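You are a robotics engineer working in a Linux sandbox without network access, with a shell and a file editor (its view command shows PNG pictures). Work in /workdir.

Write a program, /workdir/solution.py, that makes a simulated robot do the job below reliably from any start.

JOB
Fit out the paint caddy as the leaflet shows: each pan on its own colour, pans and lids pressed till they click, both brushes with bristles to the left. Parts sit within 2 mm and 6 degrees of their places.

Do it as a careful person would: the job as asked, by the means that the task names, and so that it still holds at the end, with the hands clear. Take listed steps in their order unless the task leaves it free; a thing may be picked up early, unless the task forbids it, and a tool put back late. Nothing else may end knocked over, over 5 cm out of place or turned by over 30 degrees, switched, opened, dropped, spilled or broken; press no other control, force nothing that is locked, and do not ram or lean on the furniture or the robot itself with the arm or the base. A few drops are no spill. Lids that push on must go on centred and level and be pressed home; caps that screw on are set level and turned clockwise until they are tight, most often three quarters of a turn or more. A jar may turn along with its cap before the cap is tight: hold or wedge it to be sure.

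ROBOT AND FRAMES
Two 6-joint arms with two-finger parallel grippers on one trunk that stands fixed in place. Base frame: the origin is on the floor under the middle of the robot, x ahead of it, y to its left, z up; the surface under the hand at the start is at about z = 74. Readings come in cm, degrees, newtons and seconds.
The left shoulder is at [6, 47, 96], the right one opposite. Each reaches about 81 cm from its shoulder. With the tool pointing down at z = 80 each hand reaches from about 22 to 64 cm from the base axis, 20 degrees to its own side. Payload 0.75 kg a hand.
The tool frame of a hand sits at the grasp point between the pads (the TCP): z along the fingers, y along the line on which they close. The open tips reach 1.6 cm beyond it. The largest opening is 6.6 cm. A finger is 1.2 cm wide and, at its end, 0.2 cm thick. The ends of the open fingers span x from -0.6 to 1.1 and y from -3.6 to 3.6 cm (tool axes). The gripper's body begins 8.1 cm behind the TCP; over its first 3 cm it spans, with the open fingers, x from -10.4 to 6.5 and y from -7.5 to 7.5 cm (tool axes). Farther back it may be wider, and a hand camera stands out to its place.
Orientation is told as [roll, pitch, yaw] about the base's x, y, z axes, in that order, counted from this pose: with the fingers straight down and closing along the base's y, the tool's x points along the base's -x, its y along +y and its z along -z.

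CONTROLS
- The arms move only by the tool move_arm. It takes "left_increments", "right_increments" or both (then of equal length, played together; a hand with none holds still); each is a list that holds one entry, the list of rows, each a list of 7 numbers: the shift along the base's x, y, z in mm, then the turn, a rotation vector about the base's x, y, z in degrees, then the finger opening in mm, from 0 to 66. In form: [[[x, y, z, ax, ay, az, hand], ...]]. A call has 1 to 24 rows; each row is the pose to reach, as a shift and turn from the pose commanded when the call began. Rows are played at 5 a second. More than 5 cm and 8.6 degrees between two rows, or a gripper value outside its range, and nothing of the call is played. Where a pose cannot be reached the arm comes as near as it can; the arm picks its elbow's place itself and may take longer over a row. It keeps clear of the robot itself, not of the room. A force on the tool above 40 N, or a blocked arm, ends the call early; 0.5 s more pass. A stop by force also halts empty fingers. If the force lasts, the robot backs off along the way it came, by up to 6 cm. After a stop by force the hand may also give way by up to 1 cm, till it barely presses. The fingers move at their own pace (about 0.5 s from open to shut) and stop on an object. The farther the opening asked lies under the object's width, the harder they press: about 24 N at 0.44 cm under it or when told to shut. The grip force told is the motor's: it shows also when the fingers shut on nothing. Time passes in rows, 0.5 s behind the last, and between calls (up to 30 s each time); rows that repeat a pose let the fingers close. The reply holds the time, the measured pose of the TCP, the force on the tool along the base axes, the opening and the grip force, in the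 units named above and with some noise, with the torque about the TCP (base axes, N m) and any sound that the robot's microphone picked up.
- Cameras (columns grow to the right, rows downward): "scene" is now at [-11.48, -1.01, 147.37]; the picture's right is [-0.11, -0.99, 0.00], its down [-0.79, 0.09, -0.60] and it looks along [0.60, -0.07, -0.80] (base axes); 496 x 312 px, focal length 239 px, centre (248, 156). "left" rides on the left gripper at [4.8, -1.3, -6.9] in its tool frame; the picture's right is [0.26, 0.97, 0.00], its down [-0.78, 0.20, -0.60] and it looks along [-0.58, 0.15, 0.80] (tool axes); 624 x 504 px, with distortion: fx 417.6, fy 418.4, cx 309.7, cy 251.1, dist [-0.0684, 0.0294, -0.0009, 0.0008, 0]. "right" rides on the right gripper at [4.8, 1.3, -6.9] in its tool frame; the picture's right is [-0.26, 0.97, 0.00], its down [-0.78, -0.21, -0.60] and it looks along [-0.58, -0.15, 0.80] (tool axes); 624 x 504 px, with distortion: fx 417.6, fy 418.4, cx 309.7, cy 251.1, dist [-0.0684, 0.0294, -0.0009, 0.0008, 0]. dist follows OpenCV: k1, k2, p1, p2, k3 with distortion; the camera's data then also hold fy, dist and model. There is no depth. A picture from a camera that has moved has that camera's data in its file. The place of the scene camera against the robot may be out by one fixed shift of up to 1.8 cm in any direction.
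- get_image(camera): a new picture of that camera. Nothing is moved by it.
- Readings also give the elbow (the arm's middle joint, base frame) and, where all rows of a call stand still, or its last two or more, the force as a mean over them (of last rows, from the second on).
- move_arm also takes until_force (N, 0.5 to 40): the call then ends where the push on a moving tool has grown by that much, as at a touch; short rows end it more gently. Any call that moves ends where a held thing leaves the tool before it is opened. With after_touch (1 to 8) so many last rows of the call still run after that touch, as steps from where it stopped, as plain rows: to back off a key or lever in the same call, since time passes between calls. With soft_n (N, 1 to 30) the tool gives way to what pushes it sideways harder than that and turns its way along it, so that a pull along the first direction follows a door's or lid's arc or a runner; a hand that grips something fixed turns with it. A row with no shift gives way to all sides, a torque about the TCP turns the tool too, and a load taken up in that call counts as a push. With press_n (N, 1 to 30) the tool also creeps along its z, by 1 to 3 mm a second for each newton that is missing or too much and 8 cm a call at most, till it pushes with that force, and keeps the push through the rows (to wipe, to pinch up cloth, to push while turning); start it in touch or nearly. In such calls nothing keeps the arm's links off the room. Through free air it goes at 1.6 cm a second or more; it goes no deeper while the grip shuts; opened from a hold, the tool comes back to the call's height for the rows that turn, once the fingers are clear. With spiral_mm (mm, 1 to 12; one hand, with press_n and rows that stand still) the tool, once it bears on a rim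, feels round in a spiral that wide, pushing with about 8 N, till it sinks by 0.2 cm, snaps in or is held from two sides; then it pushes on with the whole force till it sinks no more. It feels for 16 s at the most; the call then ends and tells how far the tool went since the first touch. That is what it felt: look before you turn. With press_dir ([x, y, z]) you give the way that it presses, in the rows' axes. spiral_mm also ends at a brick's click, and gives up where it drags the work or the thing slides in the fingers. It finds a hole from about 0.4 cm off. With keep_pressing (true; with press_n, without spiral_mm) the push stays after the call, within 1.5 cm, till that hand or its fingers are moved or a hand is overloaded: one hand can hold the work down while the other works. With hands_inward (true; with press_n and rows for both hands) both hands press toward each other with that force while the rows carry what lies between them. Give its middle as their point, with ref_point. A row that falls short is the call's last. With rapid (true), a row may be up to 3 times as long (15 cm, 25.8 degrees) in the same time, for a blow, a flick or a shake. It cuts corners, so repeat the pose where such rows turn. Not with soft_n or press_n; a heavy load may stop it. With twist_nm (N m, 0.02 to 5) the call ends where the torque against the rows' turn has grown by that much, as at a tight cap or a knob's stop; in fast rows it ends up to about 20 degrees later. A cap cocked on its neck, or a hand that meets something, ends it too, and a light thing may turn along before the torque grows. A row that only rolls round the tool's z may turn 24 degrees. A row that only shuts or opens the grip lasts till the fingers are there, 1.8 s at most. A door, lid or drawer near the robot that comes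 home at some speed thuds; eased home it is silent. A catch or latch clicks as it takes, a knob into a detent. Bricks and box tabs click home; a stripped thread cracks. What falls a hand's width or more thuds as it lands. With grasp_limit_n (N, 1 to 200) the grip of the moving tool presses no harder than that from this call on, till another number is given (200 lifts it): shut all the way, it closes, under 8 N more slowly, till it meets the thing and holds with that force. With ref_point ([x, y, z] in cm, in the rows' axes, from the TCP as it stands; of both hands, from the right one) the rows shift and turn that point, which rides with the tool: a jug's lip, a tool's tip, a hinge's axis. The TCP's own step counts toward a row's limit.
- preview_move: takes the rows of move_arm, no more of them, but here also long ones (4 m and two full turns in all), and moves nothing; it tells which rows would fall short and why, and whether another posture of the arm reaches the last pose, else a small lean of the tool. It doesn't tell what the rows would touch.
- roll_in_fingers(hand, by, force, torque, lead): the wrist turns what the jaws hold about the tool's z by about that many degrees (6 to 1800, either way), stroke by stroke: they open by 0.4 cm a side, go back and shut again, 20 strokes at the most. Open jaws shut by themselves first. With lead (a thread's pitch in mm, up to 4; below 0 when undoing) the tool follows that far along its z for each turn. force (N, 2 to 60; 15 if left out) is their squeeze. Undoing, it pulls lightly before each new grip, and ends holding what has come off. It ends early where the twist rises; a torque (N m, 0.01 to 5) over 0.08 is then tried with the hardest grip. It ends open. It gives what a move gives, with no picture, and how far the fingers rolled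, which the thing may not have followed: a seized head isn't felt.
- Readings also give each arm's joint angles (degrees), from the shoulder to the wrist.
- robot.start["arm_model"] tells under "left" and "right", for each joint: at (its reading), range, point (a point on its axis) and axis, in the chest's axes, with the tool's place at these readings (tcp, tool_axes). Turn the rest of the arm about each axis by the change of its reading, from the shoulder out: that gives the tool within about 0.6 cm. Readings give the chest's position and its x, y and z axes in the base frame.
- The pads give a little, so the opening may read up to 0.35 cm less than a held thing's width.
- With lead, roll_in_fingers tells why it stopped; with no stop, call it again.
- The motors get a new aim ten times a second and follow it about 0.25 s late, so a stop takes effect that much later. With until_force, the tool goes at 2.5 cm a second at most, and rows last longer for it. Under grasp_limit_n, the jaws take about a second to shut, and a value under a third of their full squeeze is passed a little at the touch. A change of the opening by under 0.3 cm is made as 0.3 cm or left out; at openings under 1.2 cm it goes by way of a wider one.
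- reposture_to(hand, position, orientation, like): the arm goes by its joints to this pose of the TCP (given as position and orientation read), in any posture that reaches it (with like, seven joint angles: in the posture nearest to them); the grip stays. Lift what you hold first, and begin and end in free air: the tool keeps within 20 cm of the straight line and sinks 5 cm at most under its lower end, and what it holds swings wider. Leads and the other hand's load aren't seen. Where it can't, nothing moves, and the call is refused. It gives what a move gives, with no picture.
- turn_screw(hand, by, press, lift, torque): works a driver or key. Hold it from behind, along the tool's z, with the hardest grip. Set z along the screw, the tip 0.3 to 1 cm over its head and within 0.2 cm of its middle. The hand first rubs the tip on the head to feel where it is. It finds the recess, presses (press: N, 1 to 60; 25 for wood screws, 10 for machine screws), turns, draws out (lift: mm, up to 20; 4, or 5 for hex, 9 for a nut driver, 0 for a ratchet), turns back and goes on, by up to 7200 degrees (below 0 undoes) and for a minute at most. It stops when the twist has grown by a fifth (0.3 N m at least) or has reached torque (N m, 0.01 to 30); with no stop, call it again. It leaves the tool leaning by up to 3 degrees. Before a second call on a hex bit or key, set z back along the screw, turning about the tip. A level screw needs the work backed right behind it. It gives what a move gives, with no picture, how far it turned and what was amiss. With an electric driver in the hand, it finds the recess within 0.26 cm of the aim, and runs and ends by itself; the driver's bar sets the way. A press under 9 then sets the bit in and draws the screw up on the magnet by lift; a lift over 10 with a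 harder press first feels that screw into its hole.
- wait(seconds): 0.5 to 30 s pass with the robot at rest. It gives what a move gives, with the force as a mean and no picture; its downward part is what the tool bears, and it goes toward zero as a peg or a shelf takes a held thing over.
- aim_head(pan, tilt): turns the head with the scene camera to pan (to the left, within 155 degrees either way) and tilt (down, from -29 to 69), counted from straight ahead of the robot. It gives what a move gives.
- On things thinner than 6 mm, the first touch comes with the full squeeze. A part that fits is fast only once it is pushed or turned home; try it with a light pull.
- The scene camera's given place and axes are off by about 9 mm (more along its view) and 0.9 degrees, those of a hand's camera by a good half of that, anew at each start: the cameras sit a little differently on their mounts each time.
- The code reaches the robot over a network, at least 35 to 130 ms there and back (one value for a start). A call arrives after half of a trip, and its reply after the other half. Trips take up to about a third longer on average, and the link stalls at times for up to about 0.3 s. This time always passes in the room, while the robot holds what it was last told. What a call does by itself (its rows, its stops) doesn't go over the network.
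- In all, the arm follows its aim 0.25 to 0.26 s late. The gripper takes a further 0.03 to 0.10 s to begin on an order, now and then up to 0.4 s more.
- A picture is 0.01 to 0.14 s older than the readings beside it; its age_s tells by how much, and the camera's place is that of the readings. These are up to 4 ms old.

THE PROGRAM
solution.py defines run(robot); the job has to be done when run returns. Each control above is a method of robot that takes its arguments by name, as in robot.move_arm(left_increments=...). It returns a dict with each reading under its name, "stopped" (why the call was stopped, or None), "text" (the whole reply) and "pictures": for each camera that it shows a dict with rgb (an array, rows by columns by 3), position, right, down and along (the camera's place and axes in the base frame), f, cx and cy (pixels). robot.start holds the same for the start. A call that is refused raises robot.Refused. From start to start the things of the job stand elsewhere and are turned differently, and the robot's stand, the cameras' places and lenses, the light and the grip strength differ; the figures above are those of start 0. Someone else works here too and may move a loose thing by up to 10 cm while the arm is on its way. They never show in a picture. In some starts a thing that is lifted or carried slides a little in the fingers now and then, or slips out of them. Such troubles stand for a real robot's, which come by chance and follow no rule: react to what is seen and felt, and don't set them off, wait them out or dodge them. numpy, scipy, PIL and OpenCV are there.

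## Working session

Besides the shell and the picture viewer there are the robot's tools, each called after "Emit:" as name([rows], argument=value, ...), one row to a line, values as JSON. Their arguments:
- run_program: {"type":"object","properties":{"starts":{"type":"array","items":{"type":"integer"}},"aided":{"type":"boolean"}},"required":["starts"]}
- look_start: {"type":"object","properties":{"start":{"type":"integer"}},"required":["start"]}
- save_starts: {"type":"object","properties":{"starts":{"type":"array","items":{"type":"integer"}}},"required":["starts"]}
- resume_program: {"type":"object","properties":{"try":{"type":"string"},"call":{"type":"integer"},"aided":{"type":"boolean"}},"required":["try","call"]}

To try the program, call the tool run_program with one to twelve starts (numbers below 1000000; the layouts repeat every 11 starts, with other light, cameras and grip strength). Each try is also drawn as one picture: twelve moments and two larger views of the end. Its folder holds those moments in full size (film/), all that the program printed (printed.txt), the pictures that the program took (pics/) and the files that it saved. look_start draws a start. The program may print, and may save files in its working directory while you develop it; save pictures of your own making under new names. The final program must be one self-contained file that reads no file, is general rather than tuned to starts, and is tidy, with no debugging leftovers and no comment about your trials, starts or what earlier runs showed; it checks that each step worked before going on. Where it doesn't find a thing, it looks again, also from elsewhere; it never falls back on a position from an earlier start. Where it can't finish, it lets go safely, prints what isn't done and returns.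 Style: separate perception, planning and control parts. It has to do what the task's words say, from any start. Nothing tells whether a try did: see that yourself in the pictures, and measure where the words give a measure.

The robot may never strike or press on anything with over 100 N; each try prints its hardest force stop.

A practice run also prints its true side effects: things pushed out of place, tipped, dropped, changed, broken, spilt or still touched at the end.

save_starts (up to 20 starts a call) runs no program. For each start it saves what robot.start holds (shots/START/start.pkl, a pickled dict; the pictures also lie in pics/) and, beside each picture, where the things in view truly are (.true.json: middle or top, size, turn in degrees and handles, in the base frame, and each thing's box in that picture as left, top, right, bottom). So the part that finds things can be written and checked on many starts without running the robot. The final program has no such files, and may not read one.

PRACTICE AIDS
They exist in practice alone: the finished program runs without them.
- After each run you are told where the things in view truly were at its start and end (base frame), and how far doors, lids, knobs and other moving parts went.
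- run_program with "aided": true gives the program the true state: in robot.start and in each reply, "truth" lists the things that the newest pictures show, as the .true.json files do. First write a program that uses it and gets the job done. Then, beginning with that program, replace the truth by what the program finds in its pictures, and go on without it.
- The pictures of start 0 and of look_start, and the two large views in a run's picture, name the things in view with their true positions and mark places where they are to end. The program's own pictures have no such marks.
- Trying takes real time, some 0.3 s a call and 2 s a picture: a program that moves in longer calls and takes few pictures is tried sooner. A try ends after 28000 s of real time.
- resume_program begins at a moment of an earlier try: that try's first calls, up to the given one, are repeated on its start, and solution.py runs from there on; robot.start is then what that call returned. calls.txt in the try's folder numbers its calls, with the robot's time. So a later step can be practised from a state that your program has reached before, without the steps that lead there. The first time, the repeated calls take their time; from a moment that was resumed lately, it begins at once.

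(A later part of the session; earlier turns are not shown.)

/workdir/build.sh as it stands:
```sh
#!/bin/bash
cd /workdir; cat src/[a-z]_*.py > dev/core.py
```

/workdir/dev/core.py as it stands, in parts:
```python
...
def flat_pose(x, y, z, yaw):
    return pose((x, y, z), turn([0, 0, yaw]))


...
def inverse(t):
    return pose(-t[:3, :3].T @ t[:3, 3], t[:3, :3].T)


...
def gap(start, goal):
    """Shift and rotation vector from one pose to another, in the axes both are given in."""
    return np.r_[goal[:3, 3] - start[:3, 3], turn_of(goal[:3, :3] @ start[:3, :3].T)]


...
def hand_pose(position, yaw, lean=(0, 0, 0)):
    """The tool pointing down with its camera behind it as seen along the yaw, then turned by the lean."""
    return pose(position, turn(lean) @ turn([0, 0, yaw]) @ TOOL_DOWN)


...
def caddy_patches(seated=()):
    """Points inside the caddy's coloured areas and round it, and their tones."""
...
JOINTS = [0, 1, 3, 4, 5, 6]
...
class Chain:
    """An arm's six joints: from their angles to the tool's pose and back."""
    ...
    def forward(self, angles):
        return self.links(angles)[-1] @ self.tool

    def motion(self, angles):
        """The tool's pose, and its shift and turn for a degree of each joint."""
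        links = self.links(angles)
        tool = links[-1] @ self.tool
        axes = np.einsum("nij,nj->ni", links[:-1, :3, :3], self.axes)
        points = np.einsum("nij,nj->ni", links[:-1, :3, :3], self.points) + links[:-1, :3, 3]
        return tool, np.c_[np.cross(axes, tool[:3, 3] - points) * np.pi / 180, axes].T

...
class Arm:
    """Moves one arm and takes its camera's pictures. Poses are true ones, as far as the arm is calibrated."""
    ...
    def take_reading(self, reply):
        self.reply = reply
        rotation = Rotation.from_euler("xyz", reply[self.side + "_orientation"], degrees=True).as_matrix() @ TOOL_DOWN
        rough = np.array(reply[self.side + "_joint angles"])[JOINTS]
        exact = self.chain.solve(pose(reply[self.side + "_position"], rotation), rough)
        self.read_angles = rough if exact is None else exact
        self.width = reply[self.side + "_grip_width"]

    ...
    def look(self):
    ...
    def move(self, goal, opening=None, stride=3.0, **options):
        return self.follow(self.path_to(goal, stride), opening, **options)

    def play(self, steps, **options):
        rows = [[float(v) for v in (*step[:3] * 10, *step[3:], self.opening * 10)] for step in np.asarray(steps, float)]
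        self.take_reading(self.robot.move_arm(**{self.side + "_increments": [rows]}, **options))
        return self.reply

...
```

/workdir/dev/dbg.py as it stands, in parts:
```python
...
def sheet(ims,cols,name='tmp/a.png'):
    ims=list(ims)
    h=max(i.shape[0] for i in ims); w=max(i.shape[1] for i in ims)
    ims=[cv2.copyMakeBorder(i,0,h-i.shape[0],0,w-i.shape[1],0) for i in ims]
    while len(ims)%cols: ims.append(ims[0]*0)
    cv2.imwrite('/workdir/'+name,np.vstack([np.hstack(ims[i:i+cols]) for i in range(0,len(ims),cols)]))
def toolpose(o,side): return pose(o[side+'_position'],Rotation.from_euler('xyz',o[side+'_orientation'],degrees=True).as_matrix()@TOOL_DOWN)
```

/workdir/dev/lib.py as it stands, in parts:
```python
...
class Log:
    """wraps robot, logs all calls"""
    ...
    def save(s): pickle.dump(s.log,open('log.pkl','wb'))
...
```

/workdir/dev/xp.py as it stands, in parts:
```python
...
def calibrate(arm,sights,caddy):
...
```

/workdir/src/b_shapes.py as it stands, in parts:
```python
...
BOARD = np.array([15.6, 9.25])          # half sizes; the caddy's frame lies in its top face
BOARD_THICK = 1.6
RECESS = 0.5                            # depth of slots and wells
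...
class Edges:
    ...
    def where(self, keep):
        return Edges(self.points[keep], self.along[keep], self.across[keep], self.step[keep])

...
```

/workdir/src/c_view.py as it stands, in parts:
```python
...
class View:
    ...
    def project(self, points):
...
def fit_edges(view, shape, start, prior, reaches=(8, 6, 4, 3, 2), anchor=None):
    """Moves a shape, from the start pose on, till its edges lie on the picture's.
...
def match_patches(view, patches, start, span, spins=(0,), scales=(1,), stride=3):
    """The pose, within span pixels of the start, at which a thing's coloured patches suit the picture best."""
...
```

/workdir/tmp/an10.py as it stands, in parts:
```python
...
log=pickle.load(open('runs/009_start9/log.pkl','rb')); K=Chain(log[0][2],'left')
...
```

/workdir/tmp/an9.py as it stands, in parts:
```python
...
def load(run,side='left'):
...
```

```bash
cd /workdir; python3 -c "
import cv2,numpy as np
fs=['005_left','012_left','025_left','032_right','034_right','037_right']
ims=[cv2.imread('runs/003_start0/pics/'+f+'.png') for f in fs]
cv2.imwrite('tmp/a.png',np.vstack([np.hstack(ims[:3]),np.hstack(ims[3:])]))
"; python3 -c "
import json
d=json.load(open('/workdir/shots/0/pics/000_scene.true.json'))
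for t in d['things']: print(t)
" | head -5
```

```text
{'name': 'paint caddy', 'centre': [47.9, -3.4, 75.6], 'size': [31.2, 18.5, 3.2], 'yaw': -95.0, 'tilt': 0, 'foot_top_z': [74.0, 77.1], 'box': [194, 130, 280, 172]}
{'name': 'steel water cup', 'centre': [47.0, -39.5, 75.8], 'size': [4.0, 4.0, 3.6], 'yaw': -2.0, 'tilt': 0, 'foot_top_z': [74.0, 77.6], 'box': [323, 135, 335, 148]}
{'name': 'china mixing dish', 'centre': [48.0, -33.5, 74.9], 'size': [4.0, 4.0, 1.8], 'yaw': 165.0, 'tilt': 0, 'foot_top_z': [74.0, 75.8], 'box': [307, 137, 318, 148]}
{'name': 'pocket brush', 'centre': [70.2, -23.7, 76.0], 'size': [1.2, 1.2, 15.0], 'yaw': -178.0, 'tilt': 90, 'foot_top_z': [75.4, 76.6]}
{'name': 'steel water cup', 'centre': [48.1, -24.9, 75.8], 'size': [4.0, 4.0, 3.6], 'yaw': 90.0, 'tilt': 0, 'foot_top_z': [74.0, 77.6], 'box': [286, 136, 297, 150]}
```

View /workdir/tmp/a.png

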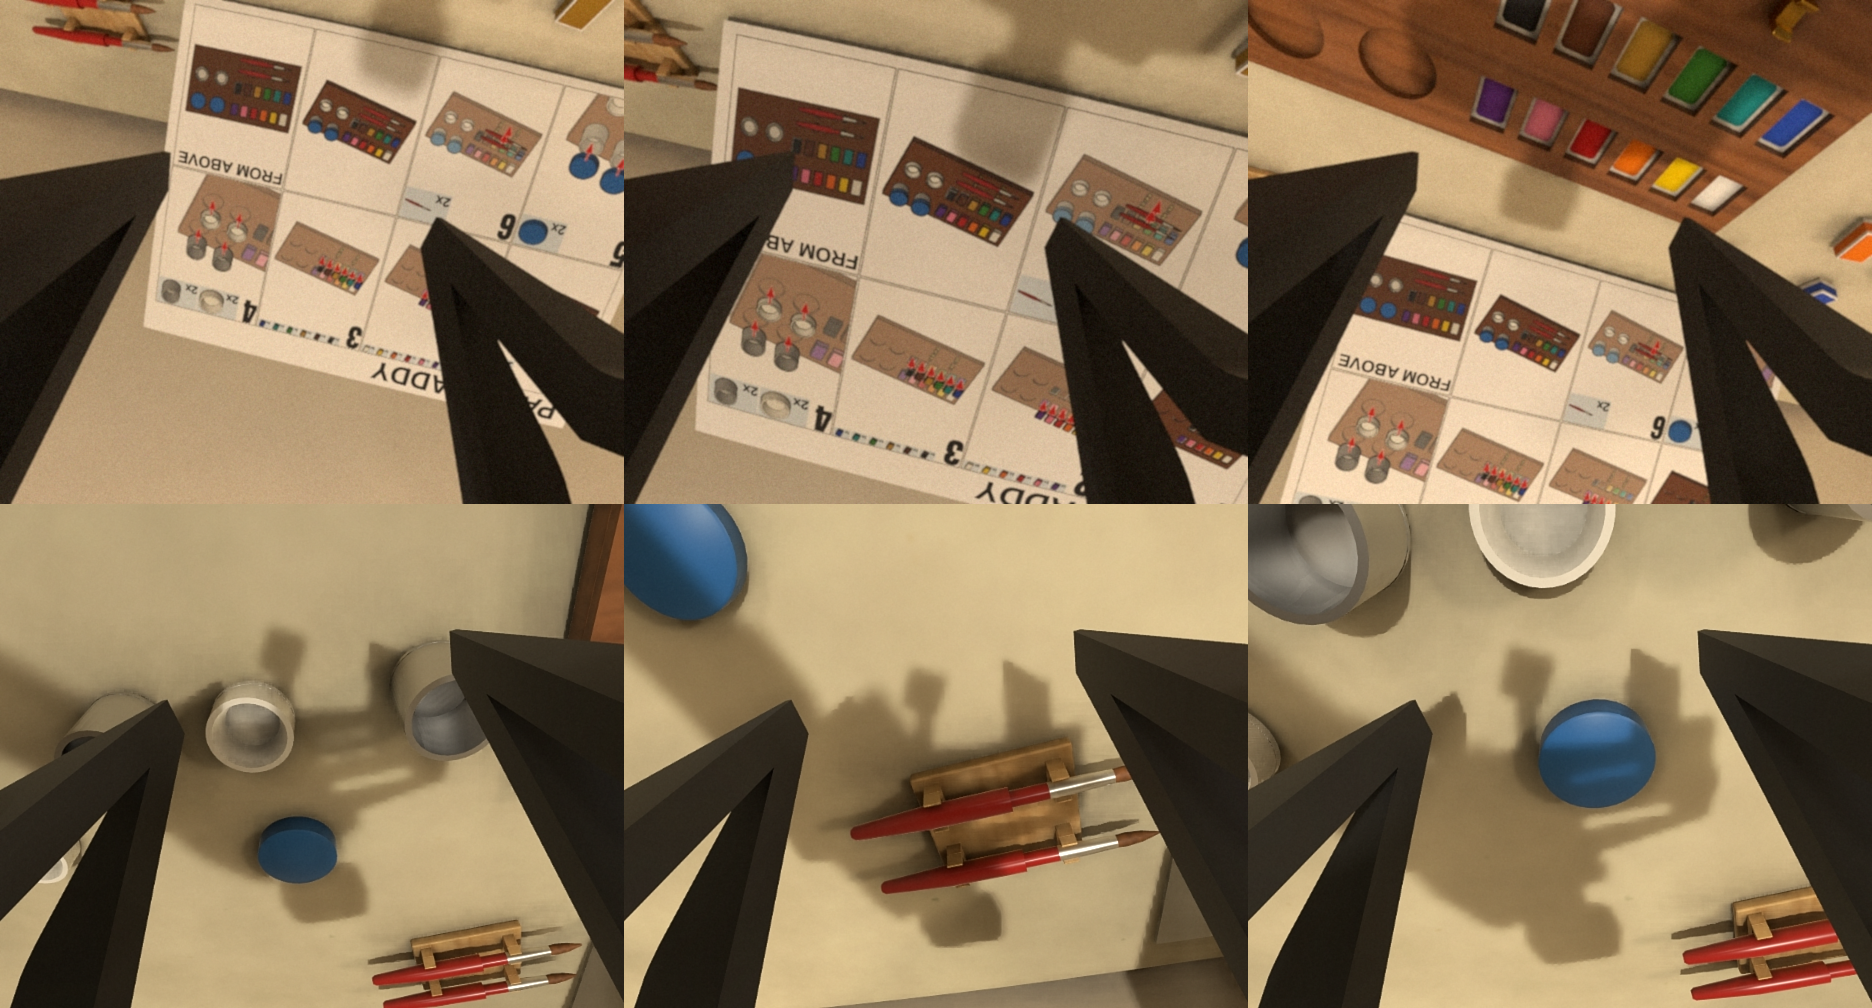

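```bash
cd /workdir; cat tmp/an9.py; echo ------; cat tmp/an10.py; python3 - <<'E'
import pickle
l=pickle.load(open('runs/015_start9/log.pkl','rb'))
for n,kw,o in l[3:6]:
    print(n,kw); print(o['text'])
print(l[0][2]['arm_model']['left'])
E
```

```text
import sys; sys.path.insert(0,'/workdir/dev')
from dbg import *
def load(run,side='left'):
    log=pickle.load(open(f'runs/{run}/log.pkl','rb')); K=Chain(log[0][2],side); T=None; out=[]
    for n,kw,o in log[1:]:
        if n!='move_arm' or side+'_increments' not in kw: continue
        rows=np.array(kw[side+'_increments'][0]); q=np.array(o[side+'_joint angles'])[JOINTS]; tp=toolpose(o,side)
        r=least_squares(lambda x:np.r_[gap(K.forward(x),tp)/[.01,.01,.01,.035,.035,.035],(x-q)/.035],q).x
        if T is None: T=tp; path=[r]
        else:
            path=[K.solve(advanced(T,np.r_[w[:3]/10,w[3:6]]),r) for w in rows]; T=advanced(T,np.r_[rows[-1,:3]/10,rows[-1,3:6]])
        tool,J=K.motion(r); J=J.copy(); J[:3]*=180/np.pi/100
        Jw=J.copy(); Jw[:3]+=np.cross(J[3:].T,-0.2*tool[:3,2]).T
        out.append((np.array(path),r,-Jw.T@np.r_[o[side+'_wrist_force'],o[side+'_ft_torque']],o['t']))
    return out
if __name__=='__main__':
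    out=load(sys.argv[1]); QC=np.array([o[0][-1] for o in out]); QR=np.array([o[1] for o in out]); TAU=np.array([o[2] for o in out]); D=QC-QR
    im=np.full((1260,1600,3),255,np.uint8); dx=1580//len(D)
    for j in range(6):
        a,b=np.polyfit(D[:,j],TAU[:,j],1); print(j,a,b,np.corrcoef(D[:,j],TAU[:,j])[0,1],np.std(TAU[:,j]),np.std(D[:,j]))
        sc=60 if j in(1,2) else 120
        for A,col in((D[:,j]-D[:,j].mean(),(0,0,0)),((TAU[:,j]-TAU[:,j].mean())/TAU[:,j].std()*D[:,j].std(),(0,0,255)),(np.clip(np.r_[0,np.diff(QR[:,j])],-.8,.8),(0,160,0))):
            pts=np.c_[np.arange(len(A))*dx+10,105+210*j-A*sc].astype(np.int32)
            if col[1]==0: cv2.polylines(im,[pts],False,col,1,cv2.LINE_AA)
            for p in pts: cv2.circle(im,tuple(p),3,col,-1)
        cv2.line(im,(0,105+210*j),(1600,105+210*j),(200,200,200))
    cv2.imwrite('tmp/a.png',im)
------
import sys; sys.path.insert(0,'/workdir/tmp')
from an9 import *
log=pickle.load(open('runs/009_start9/log.pkl','rb')); K=Chain(log[0][2],'left')
k=np.array([2.4,2.4,2.4,1.1,1.1,1.1])
for run in sys.argv[1:]:
    out=load(run); E=np.array([gap(K.forward(o[0][-1]),K.forward(o[1]+o[2]/k)) for o in out]); E-=E.mean(0)
    az=-np.radians(out[0][1][0]); R=np.array([[np.cos(az),np.sin(az),0],[-np.sin(az),np.cos(az),0],[0,0,1]])
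    prev=out[0][0][-1]
    for o,e in zip(out,E):
        st=gap(K.forward(prev),K.forward(o[0][-1])); prev=o[0][-1]
        print(len(o[0]),'step',(R@st[:3]*10).round(1),(R@st[3:]).round(1),'  target-cmd rad,tan,z',(R@e[:3]*10).round(1),R@e[3:],'tau',o[2])
get_image {'camera': 'left'}
taken
move_arm {'left_increments': [[[4.47363400053991, 5.880301381033686, -0.7353190023007983, -2.037320966357561, 3.204858510174098, -0.23457163803463105, 0.0]]]}
t: 98.8
left_position: [31.05, -0.55, 79.37]
left_orientation: [0.4, -5.5, -173.2]
left_wrist_force: [9.2, -14.4, -4.4]
left_ft_torque: [0.25, 0.1, -0.07]
left_grip_width: 3.07
left_grasp_force: 33.5
left_joint angles: [60.3, 49.6, 0.0, 63.4, 5.6, 68.9, -115.0]
left_elbow: [19.21, 23.79, 110.89]
right_position: [27.82, -35.26, 100.45]
right_orientation: [0.8, -0.6, -0.2]
right_wrist_force: [0.2, 0.2, -0.6]
right_ft_torque: [0.01, -0.01, -0.01]
right_grip_width: 6.6
right_grasp_force: 0.1
right_joint angles: [27.9, -20.6, 0.0, 121.7, 0.5, 78.0, 27.9]
right_elbow: [1.6, -49.3, 126.2]
left joints allow a turn about the tool's z of: [60.0, -290.0]
chest position: [0.01, -0.0, 95.99]
chest axes: [[1.0, 0.0, 0.0], [0.0, 1.0, 0.0], [0.0, 0.0, 1.0]]
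head pan, tilt: [-5.3, 58.5]
move_arm {'left_increments': [[[-4.890021426249795, 1.934708310030544, -17.77335246054122, 1.1277893588624208, 0.7345421053244912, -0.30188616329630574, 0.0], [-4.821051438481518, 0.8289597746843569, -19.67199316924365, 0.7794677477516585, 0.6259216119660397, -0.30237882835650076, 0.0]]]}
t: 99.8
left_position: [30.85, -0.74, 79.07]
left_orientation: [1.2, -5.6, -173.6]
left_wrist_force: [0.0, -0.2, 3.0]
left_ft_torque: [0.24, 0.06, -0.05]
left_grip_width: 3.07
left_grasp_force: 33.1
left_joint angles: [60.4, 49.5, 0.0, 64.2, 6.1, 67.6, -115.5]
left_elbow: [19.2, 23.8, 110.98]
right_position: [27.82, -35.26, 100.45]
right_orientation: [0.8, -0.6, -0.2]
right_wrist_force: [-0.9, 0.5, -0.2]
right_ft_torque: [-0.02, 0.0, 0.0]
right_grip_width: 6.6
right_grasp_force: 0.0
right_joint angles: [27.9, -20.6, 0.0, 121.7, 0.5, 78.0, 27.9]
right_elbow: [1.6, -49.3, 126.2]
left joints allow a turn about the tool's z of: [60.0, -290.0]
chest position: [0.01, -0.0, 95.99]
chest axes: [[1.0, 0.0, 0.0], [0.0, 1.0, 0.0], [0.0, 0.0, 1.0]]
head pan, tilt: [-5.3, 58.5]
{'at': [50.86, 10.75, 0.0, 74.68, 0.03, 95.43, 50.62], 'range': [[-175.0, 175.0], [-104.0, 70.0], [0.0, 0.0], [2.0, 178.0], [-175.0, 175.0], [-105.0, 126.0], [-175.0, 175.0]], 'point': [[6.0, 47.0, -4.81], [6.0, 47.0, 0.0], [6.0, 47.0, 0.0], [13.23, 38.12, 28.36], [25.81, 22.66, 29.95], [32.1, 14.93, 30.75], [32.0, 15.05, 20.28]], 'axis': [[0.0, 0.0, -1.0], [0.7756, 0.6312, 0.0], [0.0, 0.0, 0.0], [0.7756, 0.6312, 0.0], [-0.6292, 0.7732, -0.0796], [0.7756, 0.6312, -0.0004], [0.0099, -0.0115, 0.9999]], 'slides': [False, False, False, False, False, False, False], 'tcp': [31.91, 15.15, 10.78], 'tool_axes': [[-1.0, 0.0033, 0.0091], [0.0034, 0.9999, 0.0114], [-0.0091, 0.0115, -0.9999]]}
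```

```bash
cd /workdir; sed -i 's/^BOARD_THICK = 1.6/BOARD_THICK = 1.8/' src/b_shapes.py; sed -i 's/75\.6/75.8/g' dev/xp.py; ./build.sh
cat > solution.py <<'E'
import sys; sys.path.insert(0,'/workdir/dev')
from xp import *
def run(robot):
    robot=Log(robot); L=Arm(robot,'left')
    try:
        L.move(hand_pose((34,8,82),-90)); 
        q0=L.read_angles+L.lead; prev=q0.copy(); rng=np.random.default_rng(0)
        amp=np.array([.4,1.5,1.1,.6,.6,.6]); st=np.array([.05,.15,.12,.08,.08,.08]); d=np.ones(6); x=np.zeros(6)
        rec=[]
        for mode in range(4):
            for k in range(70):
                s=st*(1 if mode%2==0 else 2.5)
                x=x+d*s; d=np.where(np.abs(x)>amp,-np.sign(x),d)
                n=1 if mode<2 else 4
                q=q0+x
                L.play([gap(L.chain.forward(prev),L.chain.forward(prev+(q-prev)*u)) for u in np.arange(1,n+1)/n]); prev=q
                rec.append((mode,q.copy(),L.reply))
        pickle.dump(rec,open('rec.pkl','wb'))
    finally: robot.save()
E
```

```text
(no output)
```

Emit:
run_program(starts=[9], aided=true)

```text
start 9: the program ran to its end; ended at 314 s after 281 calls; force stops 0; side effects: none; picture: runs/016_start9/film.png
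truly, at the start (base frame, cm): paint caddy middle [43.9, -6.1, 75.6], turned 5.0 degrees; steel water cup middle [41.8, -47.2, 75.8], turned -104.0 degrees; china mixing dish middle [34.3, -41.7, 74.9], turned 108.0 degrees; pocket brush middle [64.4, -33.0, 76.0], turned 156.0 degrees; steel water cup middle [51.6, -33.1, 75.8], turned -165.0 degrees; china mixing dish middle [31.5, -28.7, 74.9], turned -88.0 degrees; pocket brush middle [68.5, -34.7, 76.0], turned 156.0 degrees; white paint pan middle [45.9, 39.9, 74.8], turned 176.0 degrees; yellow paint pan middle [29.8, 27.1, 74.8], turned -109.0 degrees; orange paint pan middle [55.6, 22.0, 74.8], turned 152.0 degrees; red paint pan middle [43.7, 9.3, 74.8], turned 23.0 degrees; pink paint pan middle [52.6, 40.2, 74.8], turned -37.0 degrees; purple paint pan middle [49.2, 15.7, 74.8], turned 163.0 degrees; blue paint pan middle [40.2, 16.8, 74.8], turned 0.0 degrees; teal paint pan middle [66.6, 32.6, 74.8], turned 106.0 degrees; green paint pan middle [43.4, 27.2, 74.8], turned 5.0 degrees
truly, at the end (base frame, cm): paint caddy middle [43.9, -6.1, 75.6], turned 5.0 degrees; steel water cup middle [41.8, -47.2, 75.8], turned -104.0 degrees; china mixing dish middle [34.3, -41.7, 74.9], turned 108.0 degrees; pocket brush middle [64.4, -33.0, 76.0], turned 156.0 degrees; steel water cup middle [51.6, -33.1, 75.8], turned -165.0 degrees; china mixing dish middle [31.5, -28.7, 74.9], turned -88.0 degrees; pocket brush middle [68.5, -34.7, 76.0], turned 156.0 degrees; white paint pan middle [45.9, 39.9, 74.8], turned 176.0 degrees; yellow paint pan middle [29.8, 27.1, 74.8], turned -109.0 degrees; orange paint pan middle [55.6, 22.0, 74.8], turned 152.0 degrees; red paint pan middle [43.7, 9.3, 74.8], turned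 23.0 degrees; pink paint pan middle [52.6, 40.2, 74.8], turned -37.0 degrees; purple paint pan middle [49.2, 15.7, 74.8], turned 163.0 degrees; blue paint pan middle [40.2, 16.8, 74.8], turned 0.0 degrees; teal paint pan middle [66.6, 32.6, 74.8], turned 106.0 degrees; green paint pan middle [43.4, 27.2, 74.8], turned 5.0 degrees
```

```bash
cd /workdir; cat > tmp/an11.py <<'E'
import sys; sys.path.insert(0,'/workdir/dev')
from dbg import *
def state(K,o,side='left'):
    q=np.array(o[side+'_joint angles'])[JOINTS]; tp=toolpose(o,side)
    r=least_squares(lambda x:np.r_[gap(K.forward(x),tp)/[.003,.003,.003,.03,.03,.03],(x-q)/.03],q).x
    tool,J=K.motion(r); J=J.copy(); J[:3]*=180/np.pi/100
    Jw=J.copy(); Jw[:3]+=np.cross(J[3:].T,-0.2*tool[:3,2]).T
    return r,-Jw.T@np.r_[o[side+'_wrist_force'],o[side+'_ft_torque']]
if __name__=='__main__':
    run=sys.argv[1]
    log=pickle.load(open(f'runs/{run}/log.pkl','rb')); K=Chain(log[0][2],'left')
    rec=pickle.load(open(f'runs/{run}/rec.pkl','rb'))
    QC=np.array([r[1] for r in rec]); S=[state(K,r[2]) for r in rec]; QR=np.array([s[0] for s in S]); TAU=np.array([s[1] for s in S])
    np.savez('tmp/id.npz',QC=QC,QR=QR,TAU=TAU)
    im=np.full((1260,1700,3),255,np.uint8); dx=1690//len(QC)
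    for j in range(6):
        m=QC[:,j].mean(); sc=95/np.abs(QC[:,j]-m).max()
        k=[2.4,2.4,2.4,1.1,1.1,1.1][j]
        for A,col in((QC[:,j]-m,(0,0,0)),(QR[:,j]-m,(0,0,255)),(TAU[:,j]/k,(0,160,0))):
            pts=np.c_[np.arange(len(A))*dx+10,105+210*j-A*sc].astype(np.int32)
            cv2.polylines(im,[pts],False,col,1,cv2.LINE_AA)
            for p in pts: cv2.circle(im,tuple(p),2,col,-1)
        cv2.line(im,(0,105+210*j),(1700,105+210*j),(200,200,200)); cv2.putText(im,'%.2f'%(95/sc),(0,20+210*j),0,.6,(0,0,0))
    cv2.imwrite('tmp/a.png',im)
E
python3 tmp/an11.py 016_start9
```

```text
(no output)
```

View /workdir/tmp/a.png

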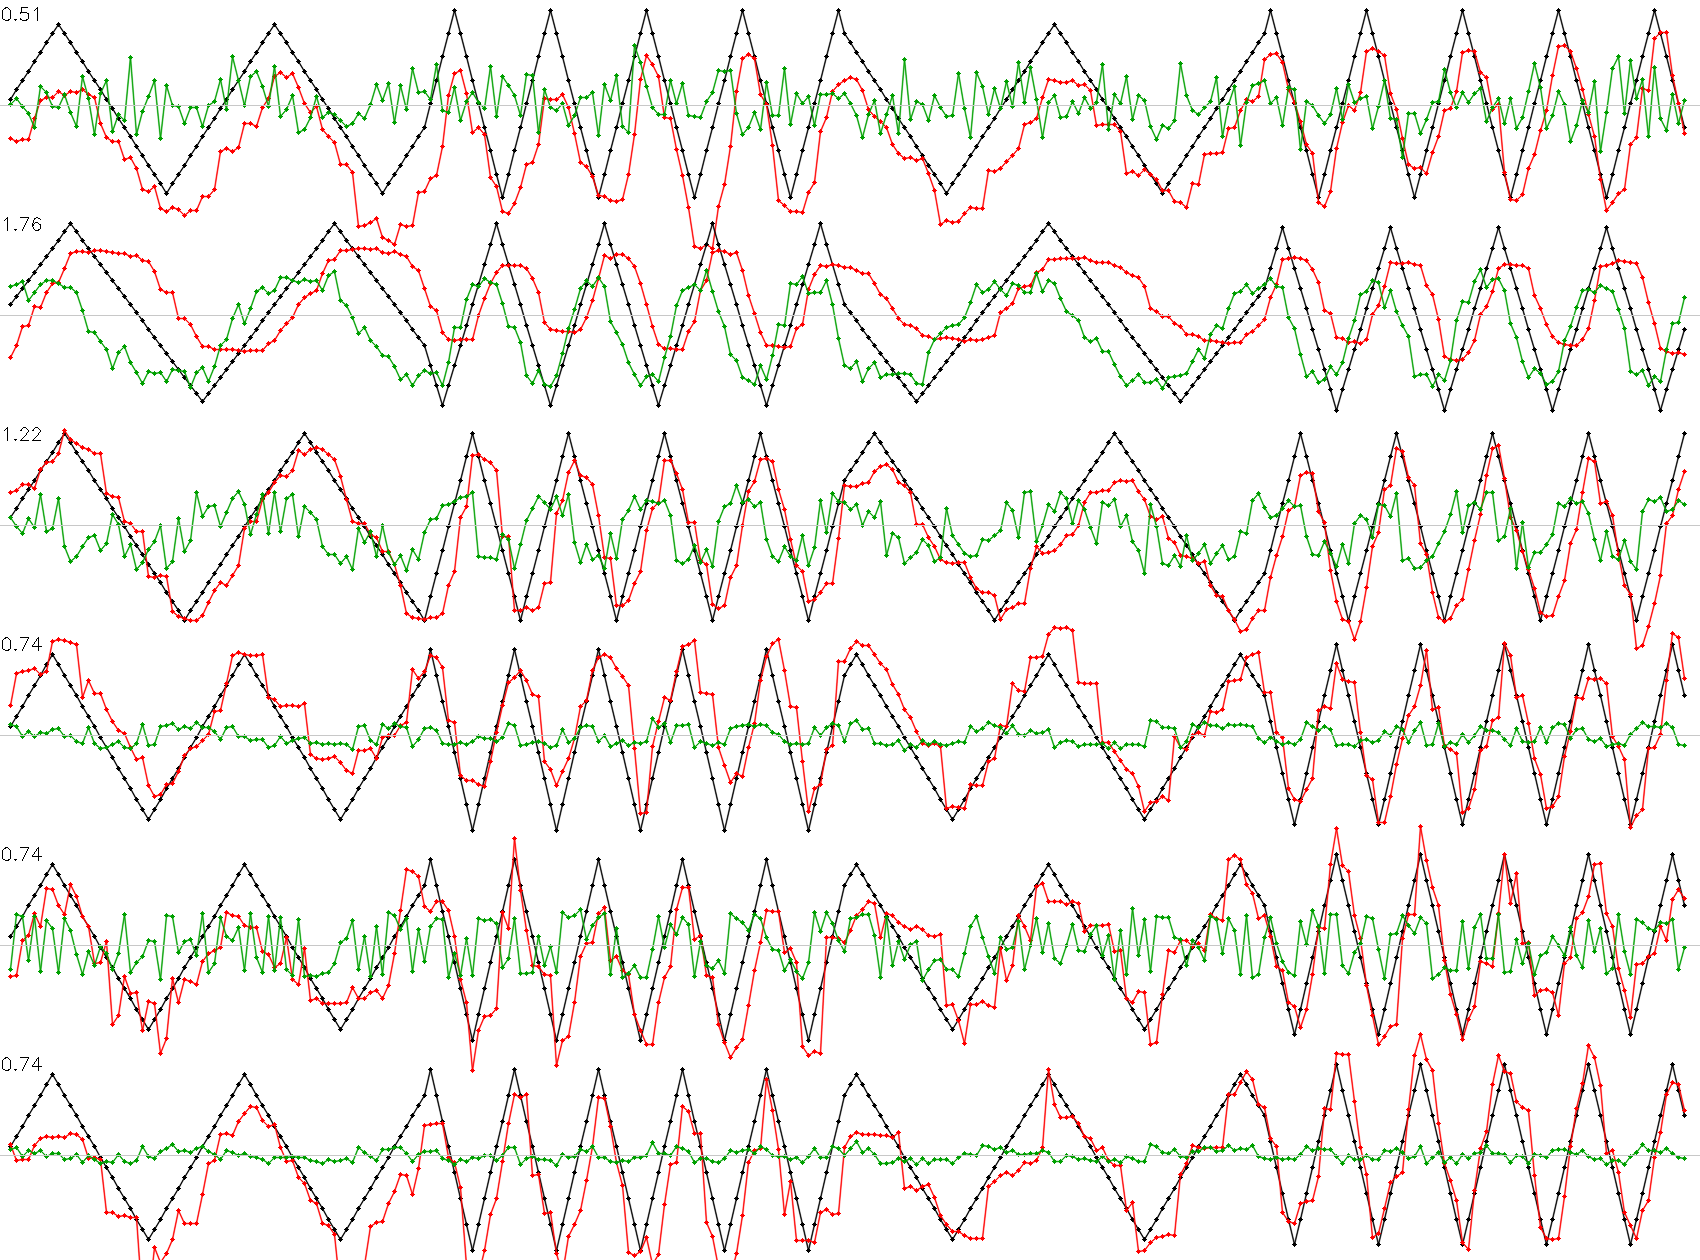

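```bash
cd /workdir; cat > tmp/an12.py <<'E'
import sys; sys.path.insert(0,'/workdir/dev')
from dbg import *
d=np.load('tmp/id.npz'); QC,QR,TAU=d['QC'],d['QR'],d['TAU']
log=pickle.load(open(f'runs/016_start9/log.pkl','rb')); K=Chain(log[0][2],'left')
for j in range(6):
    D=QC[:,j]-QR[:,j]; print(j,'reg',np.polyfit(TAU[:,j],D,1),'tau pct',np.percentile(TAU[:,j],[2,15,50,85,98]))
k=np.array([2.4,2.4,2.4,1.1,1.1,1.1])
N=QR+TAU/k-QC
def ac(x): x=x-x.mean(); return np.array([ (x[:len(x)-l]*x[l:]).mean()/x.var() for l in (1,2,3,5,8,15,30)])
for j in range(6): print('joint',j,N[:,j].mean().round(2),[N[m*70:m*70+70,j].std().round(3) for m in range(4)],ac(N[:,j]))
az=-np.radians(QR[0,0]); R=np.array([[np.cos(az),np.sin(az),0],[-np.sin(az),np.cos(az),0],[0,0,1]])
E=np.array([gap(K.forward(c),K.forward(c+n)) for c,n in zip(QC,N)]); E=np.c_[E[:,:3]@R.T*10,E[:,3:]@R.T]
for j in range(6): print('cart',j,E[:,j].mean().round(2),[E[m*70:m*70+70,j].std().round(3) for m in range(4)],ac(E[:,j]))
print(np.corrcoef(N.T)); print(np.corrcoef(E.T))
print(np.corrcoef(np.diff(E,axis=0).T))
E
python3 tmp/an12.py
```

```text
0 reg [0.14 0.19] tau pct [-0.43 -0.26  0.01  0.3   0.55]
1 reg [0.42 0.04] tau pct [-3.14 -2.7  -0.61  1.32  1.69]
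2 reg [0.23 0.19] tau pct [-1.35 -1.05 -0.22  0.71  1.01]
3 reg [ 1.3 -0.1] tau pct [-0.11 -0.08 -0.03  0.08  0.11]
4 reg [0.16 0.08] tau pct [-0.28 -0.24  0.01  0.23  0.27]
5 reg [1.71 0.14] tau pct [-0.08 -0.05 -0.01  0.05  0.08]
joint 0 -0.18 [np.float64(0.122), np.float64(0.172), np.float64(0.121), np.float64(0.156)] [ 0.37  0.34  0.23  0.1  -0.06  0.27  0.32]
joint 1 -0.03 [np.float64(0.166), np.float64(0.152), np.float64(0.144), np.float64(0.178)] [ 0.16 -0.01  0.16  0.04 -0.02 -0.02  0.04]
joint 2 -0.22 [np.float64(0.269), np.float64(0.241), np.float64(0.258), np.float64(0.243)] [ 0.34  0.34  0.3   0.17  0.11 -0.03 -0.  ]
joint 3 0.1 [np.float64(0.138), np.float64(0.191), np.float64(0.135), np.float64(0.147)] [0.55 0.38 0.27 0.14 0.04 0.24 0.14]
joint 4 -0.08 [np.float64(0.268), np.float64(0.225), np.float64(0.263), np.float64(0.245)] [ 0.16  0.15  0.19  0.07  0.17 -0.03 -0.01]
joint 5 -0.14 [np.float64(0.144), np.float64(0.176), np.float64(0.167), np.float64(0.162)] [0.69 0.53 0.44 0.31 0.34 0.36 0.44]
cart 0 1.74 [np.float64(0.898), np.float64(0.829), np.float64(0.886), np.float64(0.922)] [ 0.29  0.2   0.22  0.24  0.06 -0.07  0.01]
cart 1 1.23 [np.float64(1.089), np.float64(1.287), np.float64(1.077), np.float64(1.161)] [ 0.32  0.33  0.21  0.06 -0.14  0.11  0.23]
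cart 2 1.27 [np.float64(1.317), np.float64(1.115), np.float64(1.184), np.float64(1.282)] [ 0.14  0.02  0.15  0.12  0.1  -0.12  0.03]
cart 3 -0.09 [np.float64(0.12), np.float64(0.163), np.float64(0.118), np.float64(0.128)] [0.56 0.39 0.28 0.16 0.07 0.24 0.15]
cart 4 -0.34 [np.float64(0.213), np.float64(0.192), np.float64(0.211), np.float64(0.25)] [ 0.01 -0.18  0.06  0.09  0.04 -0.11  0.04]
cart 5 0.1 [np.float64(0.184), np.float64(0.299), np.float64(0.184), np.float64(0.238)] [ 0.43  0.26  0.09 -0.2  -0.3   0.27  0.26]
[[ 1.   -0.1  -0.01 -0.41  0.01  0.32]
 [-0.1   1.   -0.53  0.07  0.54  0.05]
 [-0.01 -0.53  1.    0.11 -0.84 -0.19]
 [-0.41  0.07  0.11  1.   -0.04 -0.28]
 [ 0.01  0.54 -0.84 -0.04  1.    0.12]
 [ 0.32  0.05 -0.19 -0.28  0.12  1.  ]]
[[ 1.    0.04  0.74  0.18 -0.57  0.06]
 [ 0.04  1.   -0.04 -0.03  0.    0.43]
 [ 0.74 -0.04  1.    0.18 -0.63 -0.04]
 [ 0.18 -0.03  0.18  1.   -0.15 -0.38]
 [-0.57  0.   -0.63 -0.15  1.    0.06]
 [ 0.06  0.43 -0.04 -0.38  0.06  1.  ]]
[[ 1.    0.01  0.78  0.07 -0.63 -0.06]
 [ 0.01  1.   -0.05  0.01  0.06  0.61]
 [ 0.78 -0.05  1.    0.12 -0.66 -0.11]
 [ 0.07  0.01  0.12  1.   -0.13 -0.45]
 [-0.63  0.06 -0.66 -0.13  1.    0.11]
 [-0.06  0.61 -0.11 -0.45  0.11  1.  ]]
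```

```bash
cd /workdir; python3 - <<'E'
import sys; sys.path.insert(0,'/workdir/dev')
from dbg import *
for run in ('004_start0','008_start9','009_start9'):
    log=pickle.load(open(f'runs/{run}/log.pkl','rb')); last=log[0][2]; k=0; s=[]
    for i,(n,kw,o) in enumerate(log[1:],1):
        if n=='get_image':
            c=kw['camera']; s.append(f"{i}:{c[0]}"+('' if c=='scene' else f"{last[c+'_grip_width']:.1f}/z{last[c+'_position'][2]:.0f}"))
        elif 'left_position' in o: last=o
    print(run,' '.join(s))
print(pickle.load(open('/workdir/runs/009_start9/cal.pkl','rb')))
E
cat tmp/calib.py | head -80
```

```text
004_start0 90:l6.6/z94 92:l6.6/z88 94:l6.6/z87 96:l6.6/z87 98:l6.6/z84 100:l6.6/z82 102:l6.6/z82 104:l6.6/z82 108:r6.6/z94 110:r6.6/z88 112:r6.6/z87 114:r6.6/z85 116:r6.6/z83 118:r6.6/z83 120:r6.6/z84
008_start9 3:r6.6/z92 5:r6.6/z92 7:r6.6/z92 11:l6.6/z84 13:l4.0/z84 15:l2.0/z84 17:l0.0/z84 20:l6.6/z86 22:l6.6/z89 24:l6.6/z82 26:l6.6/z86 28:l6.6/z83 30:l6.6/z88 32:l6.6/z93 34:l6.6/z89 36:l6.6/z82 38:l6.6/z90 40:l6.6/z85 42:l6.6/z87 44:l6.6/z86 46:l6.6/z88 48:l6.6/z86 51:l6.6/z85 54:l6.6/z83 56:l6.6/z86 58:l6.6/z88 60:l6.6/z87 62:l6.6/z83 64:l6.6/z83 68:r6.6/z88 70:r6.6/z89 72:r6.6/z89 74:r6.6/z82 76:r6.6/z91 79:r6.6/z88 81:r6.6/z89 83:r6.6/z83 85:r6.6/z89 87:r6.6/z83 90:r6.6/z88 93:r6.6/z82 95:r6.6/z92 97:r6.6/z82 99:r6.6/z87 101:r6.6/z83 103:r6.6/z82 105:r6.6/z83 108:r6.6/z84 110:r6.6/z87 112:r6.6/z91 114:r6.6/z87
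009_start9 4:l6.6/z89 6:l6.6/z87 8:l6.6/z94 10:l6.6/z84 12:l6.6/z88 14:l6.6/z89 16:l6.6/z90 18:l6.6/z84 20:l6.6/z89 22:l6.6/z89 24:l6.6/z85 26:l6.6/z87 29:l5.0/z83 31:l5.0/z80 33:l5.0/z79 35:l5.0/z83 37:l5.0/z80 39:l5.0/z79 41:l5.0/z81 43:l5.0/z81 45:l5.0/z80 47:l5.0/z83 49:l5.0/z81 51:l5.0/z79 53:l5.0/z83 55:l5.0/z80 57:l5.0/z80 61:l5.0/z79 65:l5.0/z76 67:l3.1/z77 69:l3.1/z83 72:l3.1/z83 75:l3.1/z79
(array([ 1.32,  0.16,  0.04, -2.1 , -1.97, -0.24]), array([[ 0.26, -0.78, -0.57,  4.2 ],
       [ 0.97,  0.21,  0.15, -1.23],
       [ 0.01, -0.59,  0.81, -6.92],
       [ 0.  ,  0.  ,  0.  ,  1.  ]]), array([[ 1.  , -0.08,  0.  , 43.99],
       [ 0.08,  1.  ,  0.  , -6.34],
       [ 0.  ,  0.  ,  1.  , 75.6 ],
       [ 0.  ,  0.  ,  0.  ,  1.  ]]))
import sys; sys.path.insert(0,'/workdir/dev')
from lib import *; from vis import *
from scipy.optimize import least_squares
from scipy.ndimage import map_coordinates, gaussian_filter
np.set_printoptions(precision=3,suppress=True,linewidth=200)
log=pickle.load(open('runs/004_start0/log.pkl','rb'))
cams=[Cam(list(o['pictures'].values())[0]) for n,kw,o in log if n=='get_image']
PAL=dict(white=(225,200,175),yellow=(225,170,25),orange=(230,115,30),red=(190,25,30),pink=(225,115,125),purple=(80,30,100),blue=(45,70,150),teal=(45,140,125),green=(70,135,45),gold=(190,145,55),brown=(110,62,40),black=(35,33,30))
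WOOD=(150,90,55); WALL=(80,45,25); FLOOR=(170,160,140); TABLE=(215,190,145)
lg=lambda c: np.log(np.array(c,float)+20)
names=list(PAL)
M=dict(x0=-13.3,px=2.95,y1=5.8,y2=-0.05,sw=2.1,sl=3.3,d=0.5,lw=1.7,ll=2.9,th=1.6,wx0=6.5,wx1=12.2,wy0=5.2,wy1=-2.0,wr=2.05,wd=0.5)
keys=list(M)
def slot(m,i): return np.array([m['x0']+(i%6)*m['px'],m['y1'] if i<6 else m['y2']])
SIDES=[np.array(v,float) for v in((1,0),(-1,0),(0,1),(0,-1))]
def model(m):
    P=[];N=[];K=[]
    def rect(c,hw,hl,z,kind,i,n,frac):
        for s in SIDES:
            t=np.array([-s[1],s[0]]); h=np.array([hw,hl])
            for u in np.linspace(-frac,frac,n if s[0] else max(2,int(n*hw/hl))):
                P.append([*(c+s*h+t*h*u),z]); N.append([*s,0]); K.append((kind,i))
    for i in range(12):
        c=slot(m,i)
        for kind,hw,hl,z,fr in((0,m['lw']/2,m['ll']/2,-m['d'],0.6),(1,m['sw']/2,m['sl']/2,-m['d'],0.8),(2,m['sw']/2,m['sl']/2,0,0.8)):
            for s in SIDES:
                t=np.array([-s[1],s[0]]); h=np.array([hw,hl])
                for u in np.linspace(-fr,fr,6 if s[0] else 4):
                    P.append([*(c+s*h+t*h*u),z]); N.append([*s,0]); K.append((kind,i))
    for kind,z in((3,0),(4,-m['th'])):
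        for s in SIDES:
            t=np.array([-s[1],s[0]]); h=np.array([15.6,9.25])
            for u in np.linspace(-.97,.97,40):
                P.append([*(s*h+t*h*u),z]); N.append([*s,0]); K.append((kind,0))
    for j,c in enumerate([(m['wx0'],m['wy0']),(m['wx1'],m['wy0']),(m['wx0'],m['wy1']),(m['wx1'],m['wy1'])]):
        for kind,z in((5,0),(6,-m['wd'])):
            for a in np.arange(0,360,10):
                n=np.array([np.cos(np.radians(a)),np.sin(np.radians(a))]); P.append([*(c+n*m['wr']),z]); N.append([*n,0]); K.append((kind,j))
    return np.array(P),np.array(N),np.array(K)
def toc(x,P): return P@Rot.from_rotvec(x[:3]).as_matrix().T+x[3:]
def measure(cam,x,m,L):
    P,N,K=model(m); Rm=Rot.from_rotvec(x[:3]).as_matrix(); C=-Rm.T@x[3:]
    facing=np.einsum('ij,ij->i',C-P,N)/(C[2]-P[:,2])   # >0 camera on outer side
    D=np.zeros((len(P),3)); ok=np.ones(len(P),bool)
    for j,(k,i) in enumerate(K):
        if k in(0,1):
            q=P[j]+(C-P[j])*(-P[j,2])/(C[2]-P[j,2]); r=np.abs(q[:2]-slot(m,i))-[m['sw']/2,m['sl']/2]
            ok[j]=r.max()<(-0.1 if k==0 else -0.08) and not(i==0 and k==0)
            D[j]=lg(FLOOR)-lg(PAL[names[i]]) if k==0 else lg(WALL)-lg(FLOOR)
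        elif k==2:
            if facing[j]>0.02: ok[j]=facing[j]*m['d']<0.12; D[j]=lg(WOOD)-lg(FLOOR)
            else: ok[j]=facing[j]<-0.3; D[j]=lg(WOOD)-lg(WALL)
        elif k==3: ok[j]=facing[j]<-0.02; D[j]=lg(TABLE)-lg(WOOD)
        elif k==4: ok[j]=facing[j]>0.1; D[j]=lg(TABLE)-lg(WALL)
        elif k==5: ok[j]=facing[j]<-0.2; D[j]=lg(WOOD)-lg(WALL)
        elif k==6: ok[j]=facing[j]<-0.2; D[j]=lg(WALL)-lg(WOOD)
    T=np.cross([0,0,1],N)
    uv=cam.pix(toc(x,P)); t=cam.pix(toc(x,P+0.01*T))-uv; o=cam.pix(toc(x,P+0.01*N))-uv
    n=np.c_[t[:,1],-t[:,0]]; n/=np.linalg.norm(n,axis=1)[:,None]; n*=np.sign((n*o).sum(1))[:,None]
    ok&=(uv[:,0]>8)&(uv[:,0]<615)&(uv[:,1]>8)&(uv[:,1]<495)
    im=np.log(cv2.GaussianBlur(cam.rgb.astype(np.float32),(0,0),0.7)+20)
    s=np.arange(-L-1,L+1.01,0.5); S=(uv[:,None]+s[None,:,None]*n[:,None]).astype(np.float32)
    pr=cv2.remap(np.exp(im),S[...,0],S[...,1],cv2.INTER_LINEAR)
    d=np.linalg.norm(D,axis=1); U=D/d[:,None]
    pj=(pr*U[:,None]).sum(2)/pr.mean((1,2))[:,None]
    g=pj[:,4:]-pj[:,:-4]; ss=s[2:-2]; k=np.clip(g.argmax(1),1,len(ss)-2); r=np.arange(len(P))
    a,b,c=g[r,k-1],g[r,k],g[r,k+1]; off=ss[k]+0.25*np.clip((a-c)/(a-2*b+c-1e-9),-1,1)
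    ok&=(b>0.2*d)&(b>=a)&(b>=c)
    dark=cv2.dilate(cam.finger,np.ones((9,9),np.uint8)); ui=np.clip(uv.round().astype(int),0,[623,503]); ok&=dark[ui[:,1],ui[:,0]]==0
    return np.where(ok)[0],(uv+off[:,None]*n)[ok],n[ok]
for side,grp in(('l',cams[:8]),('r',cams[8:])):
    mx=np.max([c.rgb.max(2) for c in grp],0); f=cv2.morphologyEx((mx<95).astype(np.uint8),cv2.MORPH_OPEN,np.ones((3,3)))
    for c in grp: c.finger=f
Rw=Rz(-95); tw=np.array([47.9,-3.4,75.6]); xs=[]
for c in cams:
    im=lg(cv2.GaussianBlur(c.rgb,(0,0),1.5)); ch=im-im.mean(2,keepdims=True); O=[];I=[]
    for i in (1,2,3,4,5,6,7,8,9):
        p=lg(PAL[names[i]]); p-=p.mean()
        dd=np.stack([np.linalg.norm(ch-(lg(v)-lg(v).mean()),axis=2) for v in list(PAL.values())+[WOOD,FLOOR,TABLE]],-1) if i==1 else dd
        mk=((dd.argmin(2)==i)&(dd.min(2)<0.25)).astype(np.uint8); mk=cv2.morphologyEx(mk,cv2.MORPH_OPEN,np.ones((5,5)))
```

```bash
cd /workdir; cat > tmp/an13.py <<'E'
import sys; sys.path.insert(0,'/workdir/dev')
from xp import *
from dbg import draw, sheet
class Fake:
    def __init__(s,log): s.start=log[0][2]; s.pic=None
    def get_image(s,camera): return s.pic
def views(run,side,idx=None):
    log=pickle.load(open(f'/workdir/runs/{run}/log.pkl','rb')); r=Fake(log); arm=Arm(r,side); out={}
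    for i,(n,kw,o) in enumerate(log[1:],1):
        if n=='get_image':
            if kw['camera']==side and (idx is None or i in idx): r.pic=o; out[i]=arm.look(); out[i].width=arm.width; out[i].truth=o.get('truth')
        elif 'left_position' in o: arm.take_reading(o)
    return arm,out
def sights(vs,caddy):
    out=[]
    for i,v in vs.items():
        S,sc=match_patches(v,caddy_patches(),caddy,70,(-4,0,4),(.93,1,1.07))
        f=fit_edges(v,caddy_edges,S,[2,2,2,5,5,5],(12,9,7,5,4,3,2))
        if f.share>.7: out.append((v.read_angles,inverse(v.pose)@f.pose))
    return out
if __name__=='__main__':
    C=flat_pose(43.9,-6.1,75.8,5)
    for run,side,idx in (('009_start9','left',range(27)),('008_start9','left',range(19,70)),('008_start9','right',range(66,120))):
        arm,vs=views(run,side,idx); s=sights(vs,C); pickle.dump(s,open(f'tmp/s_{run}_{side}.pkl','wb')); calibrate(arm,s,C); print(arm.mount[:3,3],arm.read_mount[:3,3])
        pickle.dump((arm.offsets,arm.mount),open(f'tmp/c_{run}_{side}.pkl','wb'))
E
python3 tmp/an13.py
```

```text
calib left 12 [ 1.3   0.07 -0.   -2.1  -1.84 -0.25 -0.22  0.49  0.29  0.21 -0.26 -0.16  0.08 -0.21 -0.34] [0.12 0.13 0.23 0.02 0.02 0.04]
[ 4.2  -1.23 -7.02] [ 4.81 -1.16 -6.95]
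calib left 22 [ 1.31  0.13 -0.2  -2.1  -1.68 -0.26 -0.21  0.47  0.31  0.21 -0.27 -0.16  0.09 -0.26 -0.37] [0.15 0.16 0.21 0.02 0.03 0.03]
[ 4.21 -1.23 -6.98] [ 4.81 -1.16 -6.95]
calib right 22 [ 1.31  0.16 -0.11 -2.59 -1.12 -1.63  0.19 -0.2   1.54  0.2   0.6   0.26  0.14  0.1   0.68] [0.16 0.13 0.25 0.04 0.04 0.04]
[ 3.96  1.26 -5.61] [ 4.74  1.27 -6.96]
```

```bash
cd /workdir; cat > tmp/an14.py <<'E'
import sys; sys.path.insert(0,'/workdir/tmp')
from an13 import *
ims=[]
for run,side,idx in (('008_start9','left',(11,13,17)),('008_start9','right',(68,)),('009_start9','left',(67,75))):
    arm,vs=views(run,side,idx); off,M=pickle.load(open(f'tmp/c_008_start9_{side}.pkl','rb'))
    for i,v in vs.items():
        v.pose=M; im=np.clip(255*(v.rgb/220)**.6,0,255).astype(np.uint8)[:,:,::-1].copy()
        for s in (-1,1):
            P=np.array([(x,s*(v.width/2+y),1.6) for x,y in((-.6,0),(.6,0),(.6,.2),(-.6,.2))]); p=v.project(P)
            cv2.polylines(im,[(p*16).round().astype(np.int32)],True,(0,255,0),1,cv2.LINE_AA,4)
            for x in (-.6,.6):
                p=v.project([(x,s*v.width/2,z) for z in (1.6,0,-2)]); cv2.polylines(im,[(p*16).round().astype(np.int32)],False,(0,255,255),1,cv2.LINE_AA,4)
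        ims.append(im)
sheet(ims,3)
E
python3 tmp/an14.py
```

```text
(no output)
```

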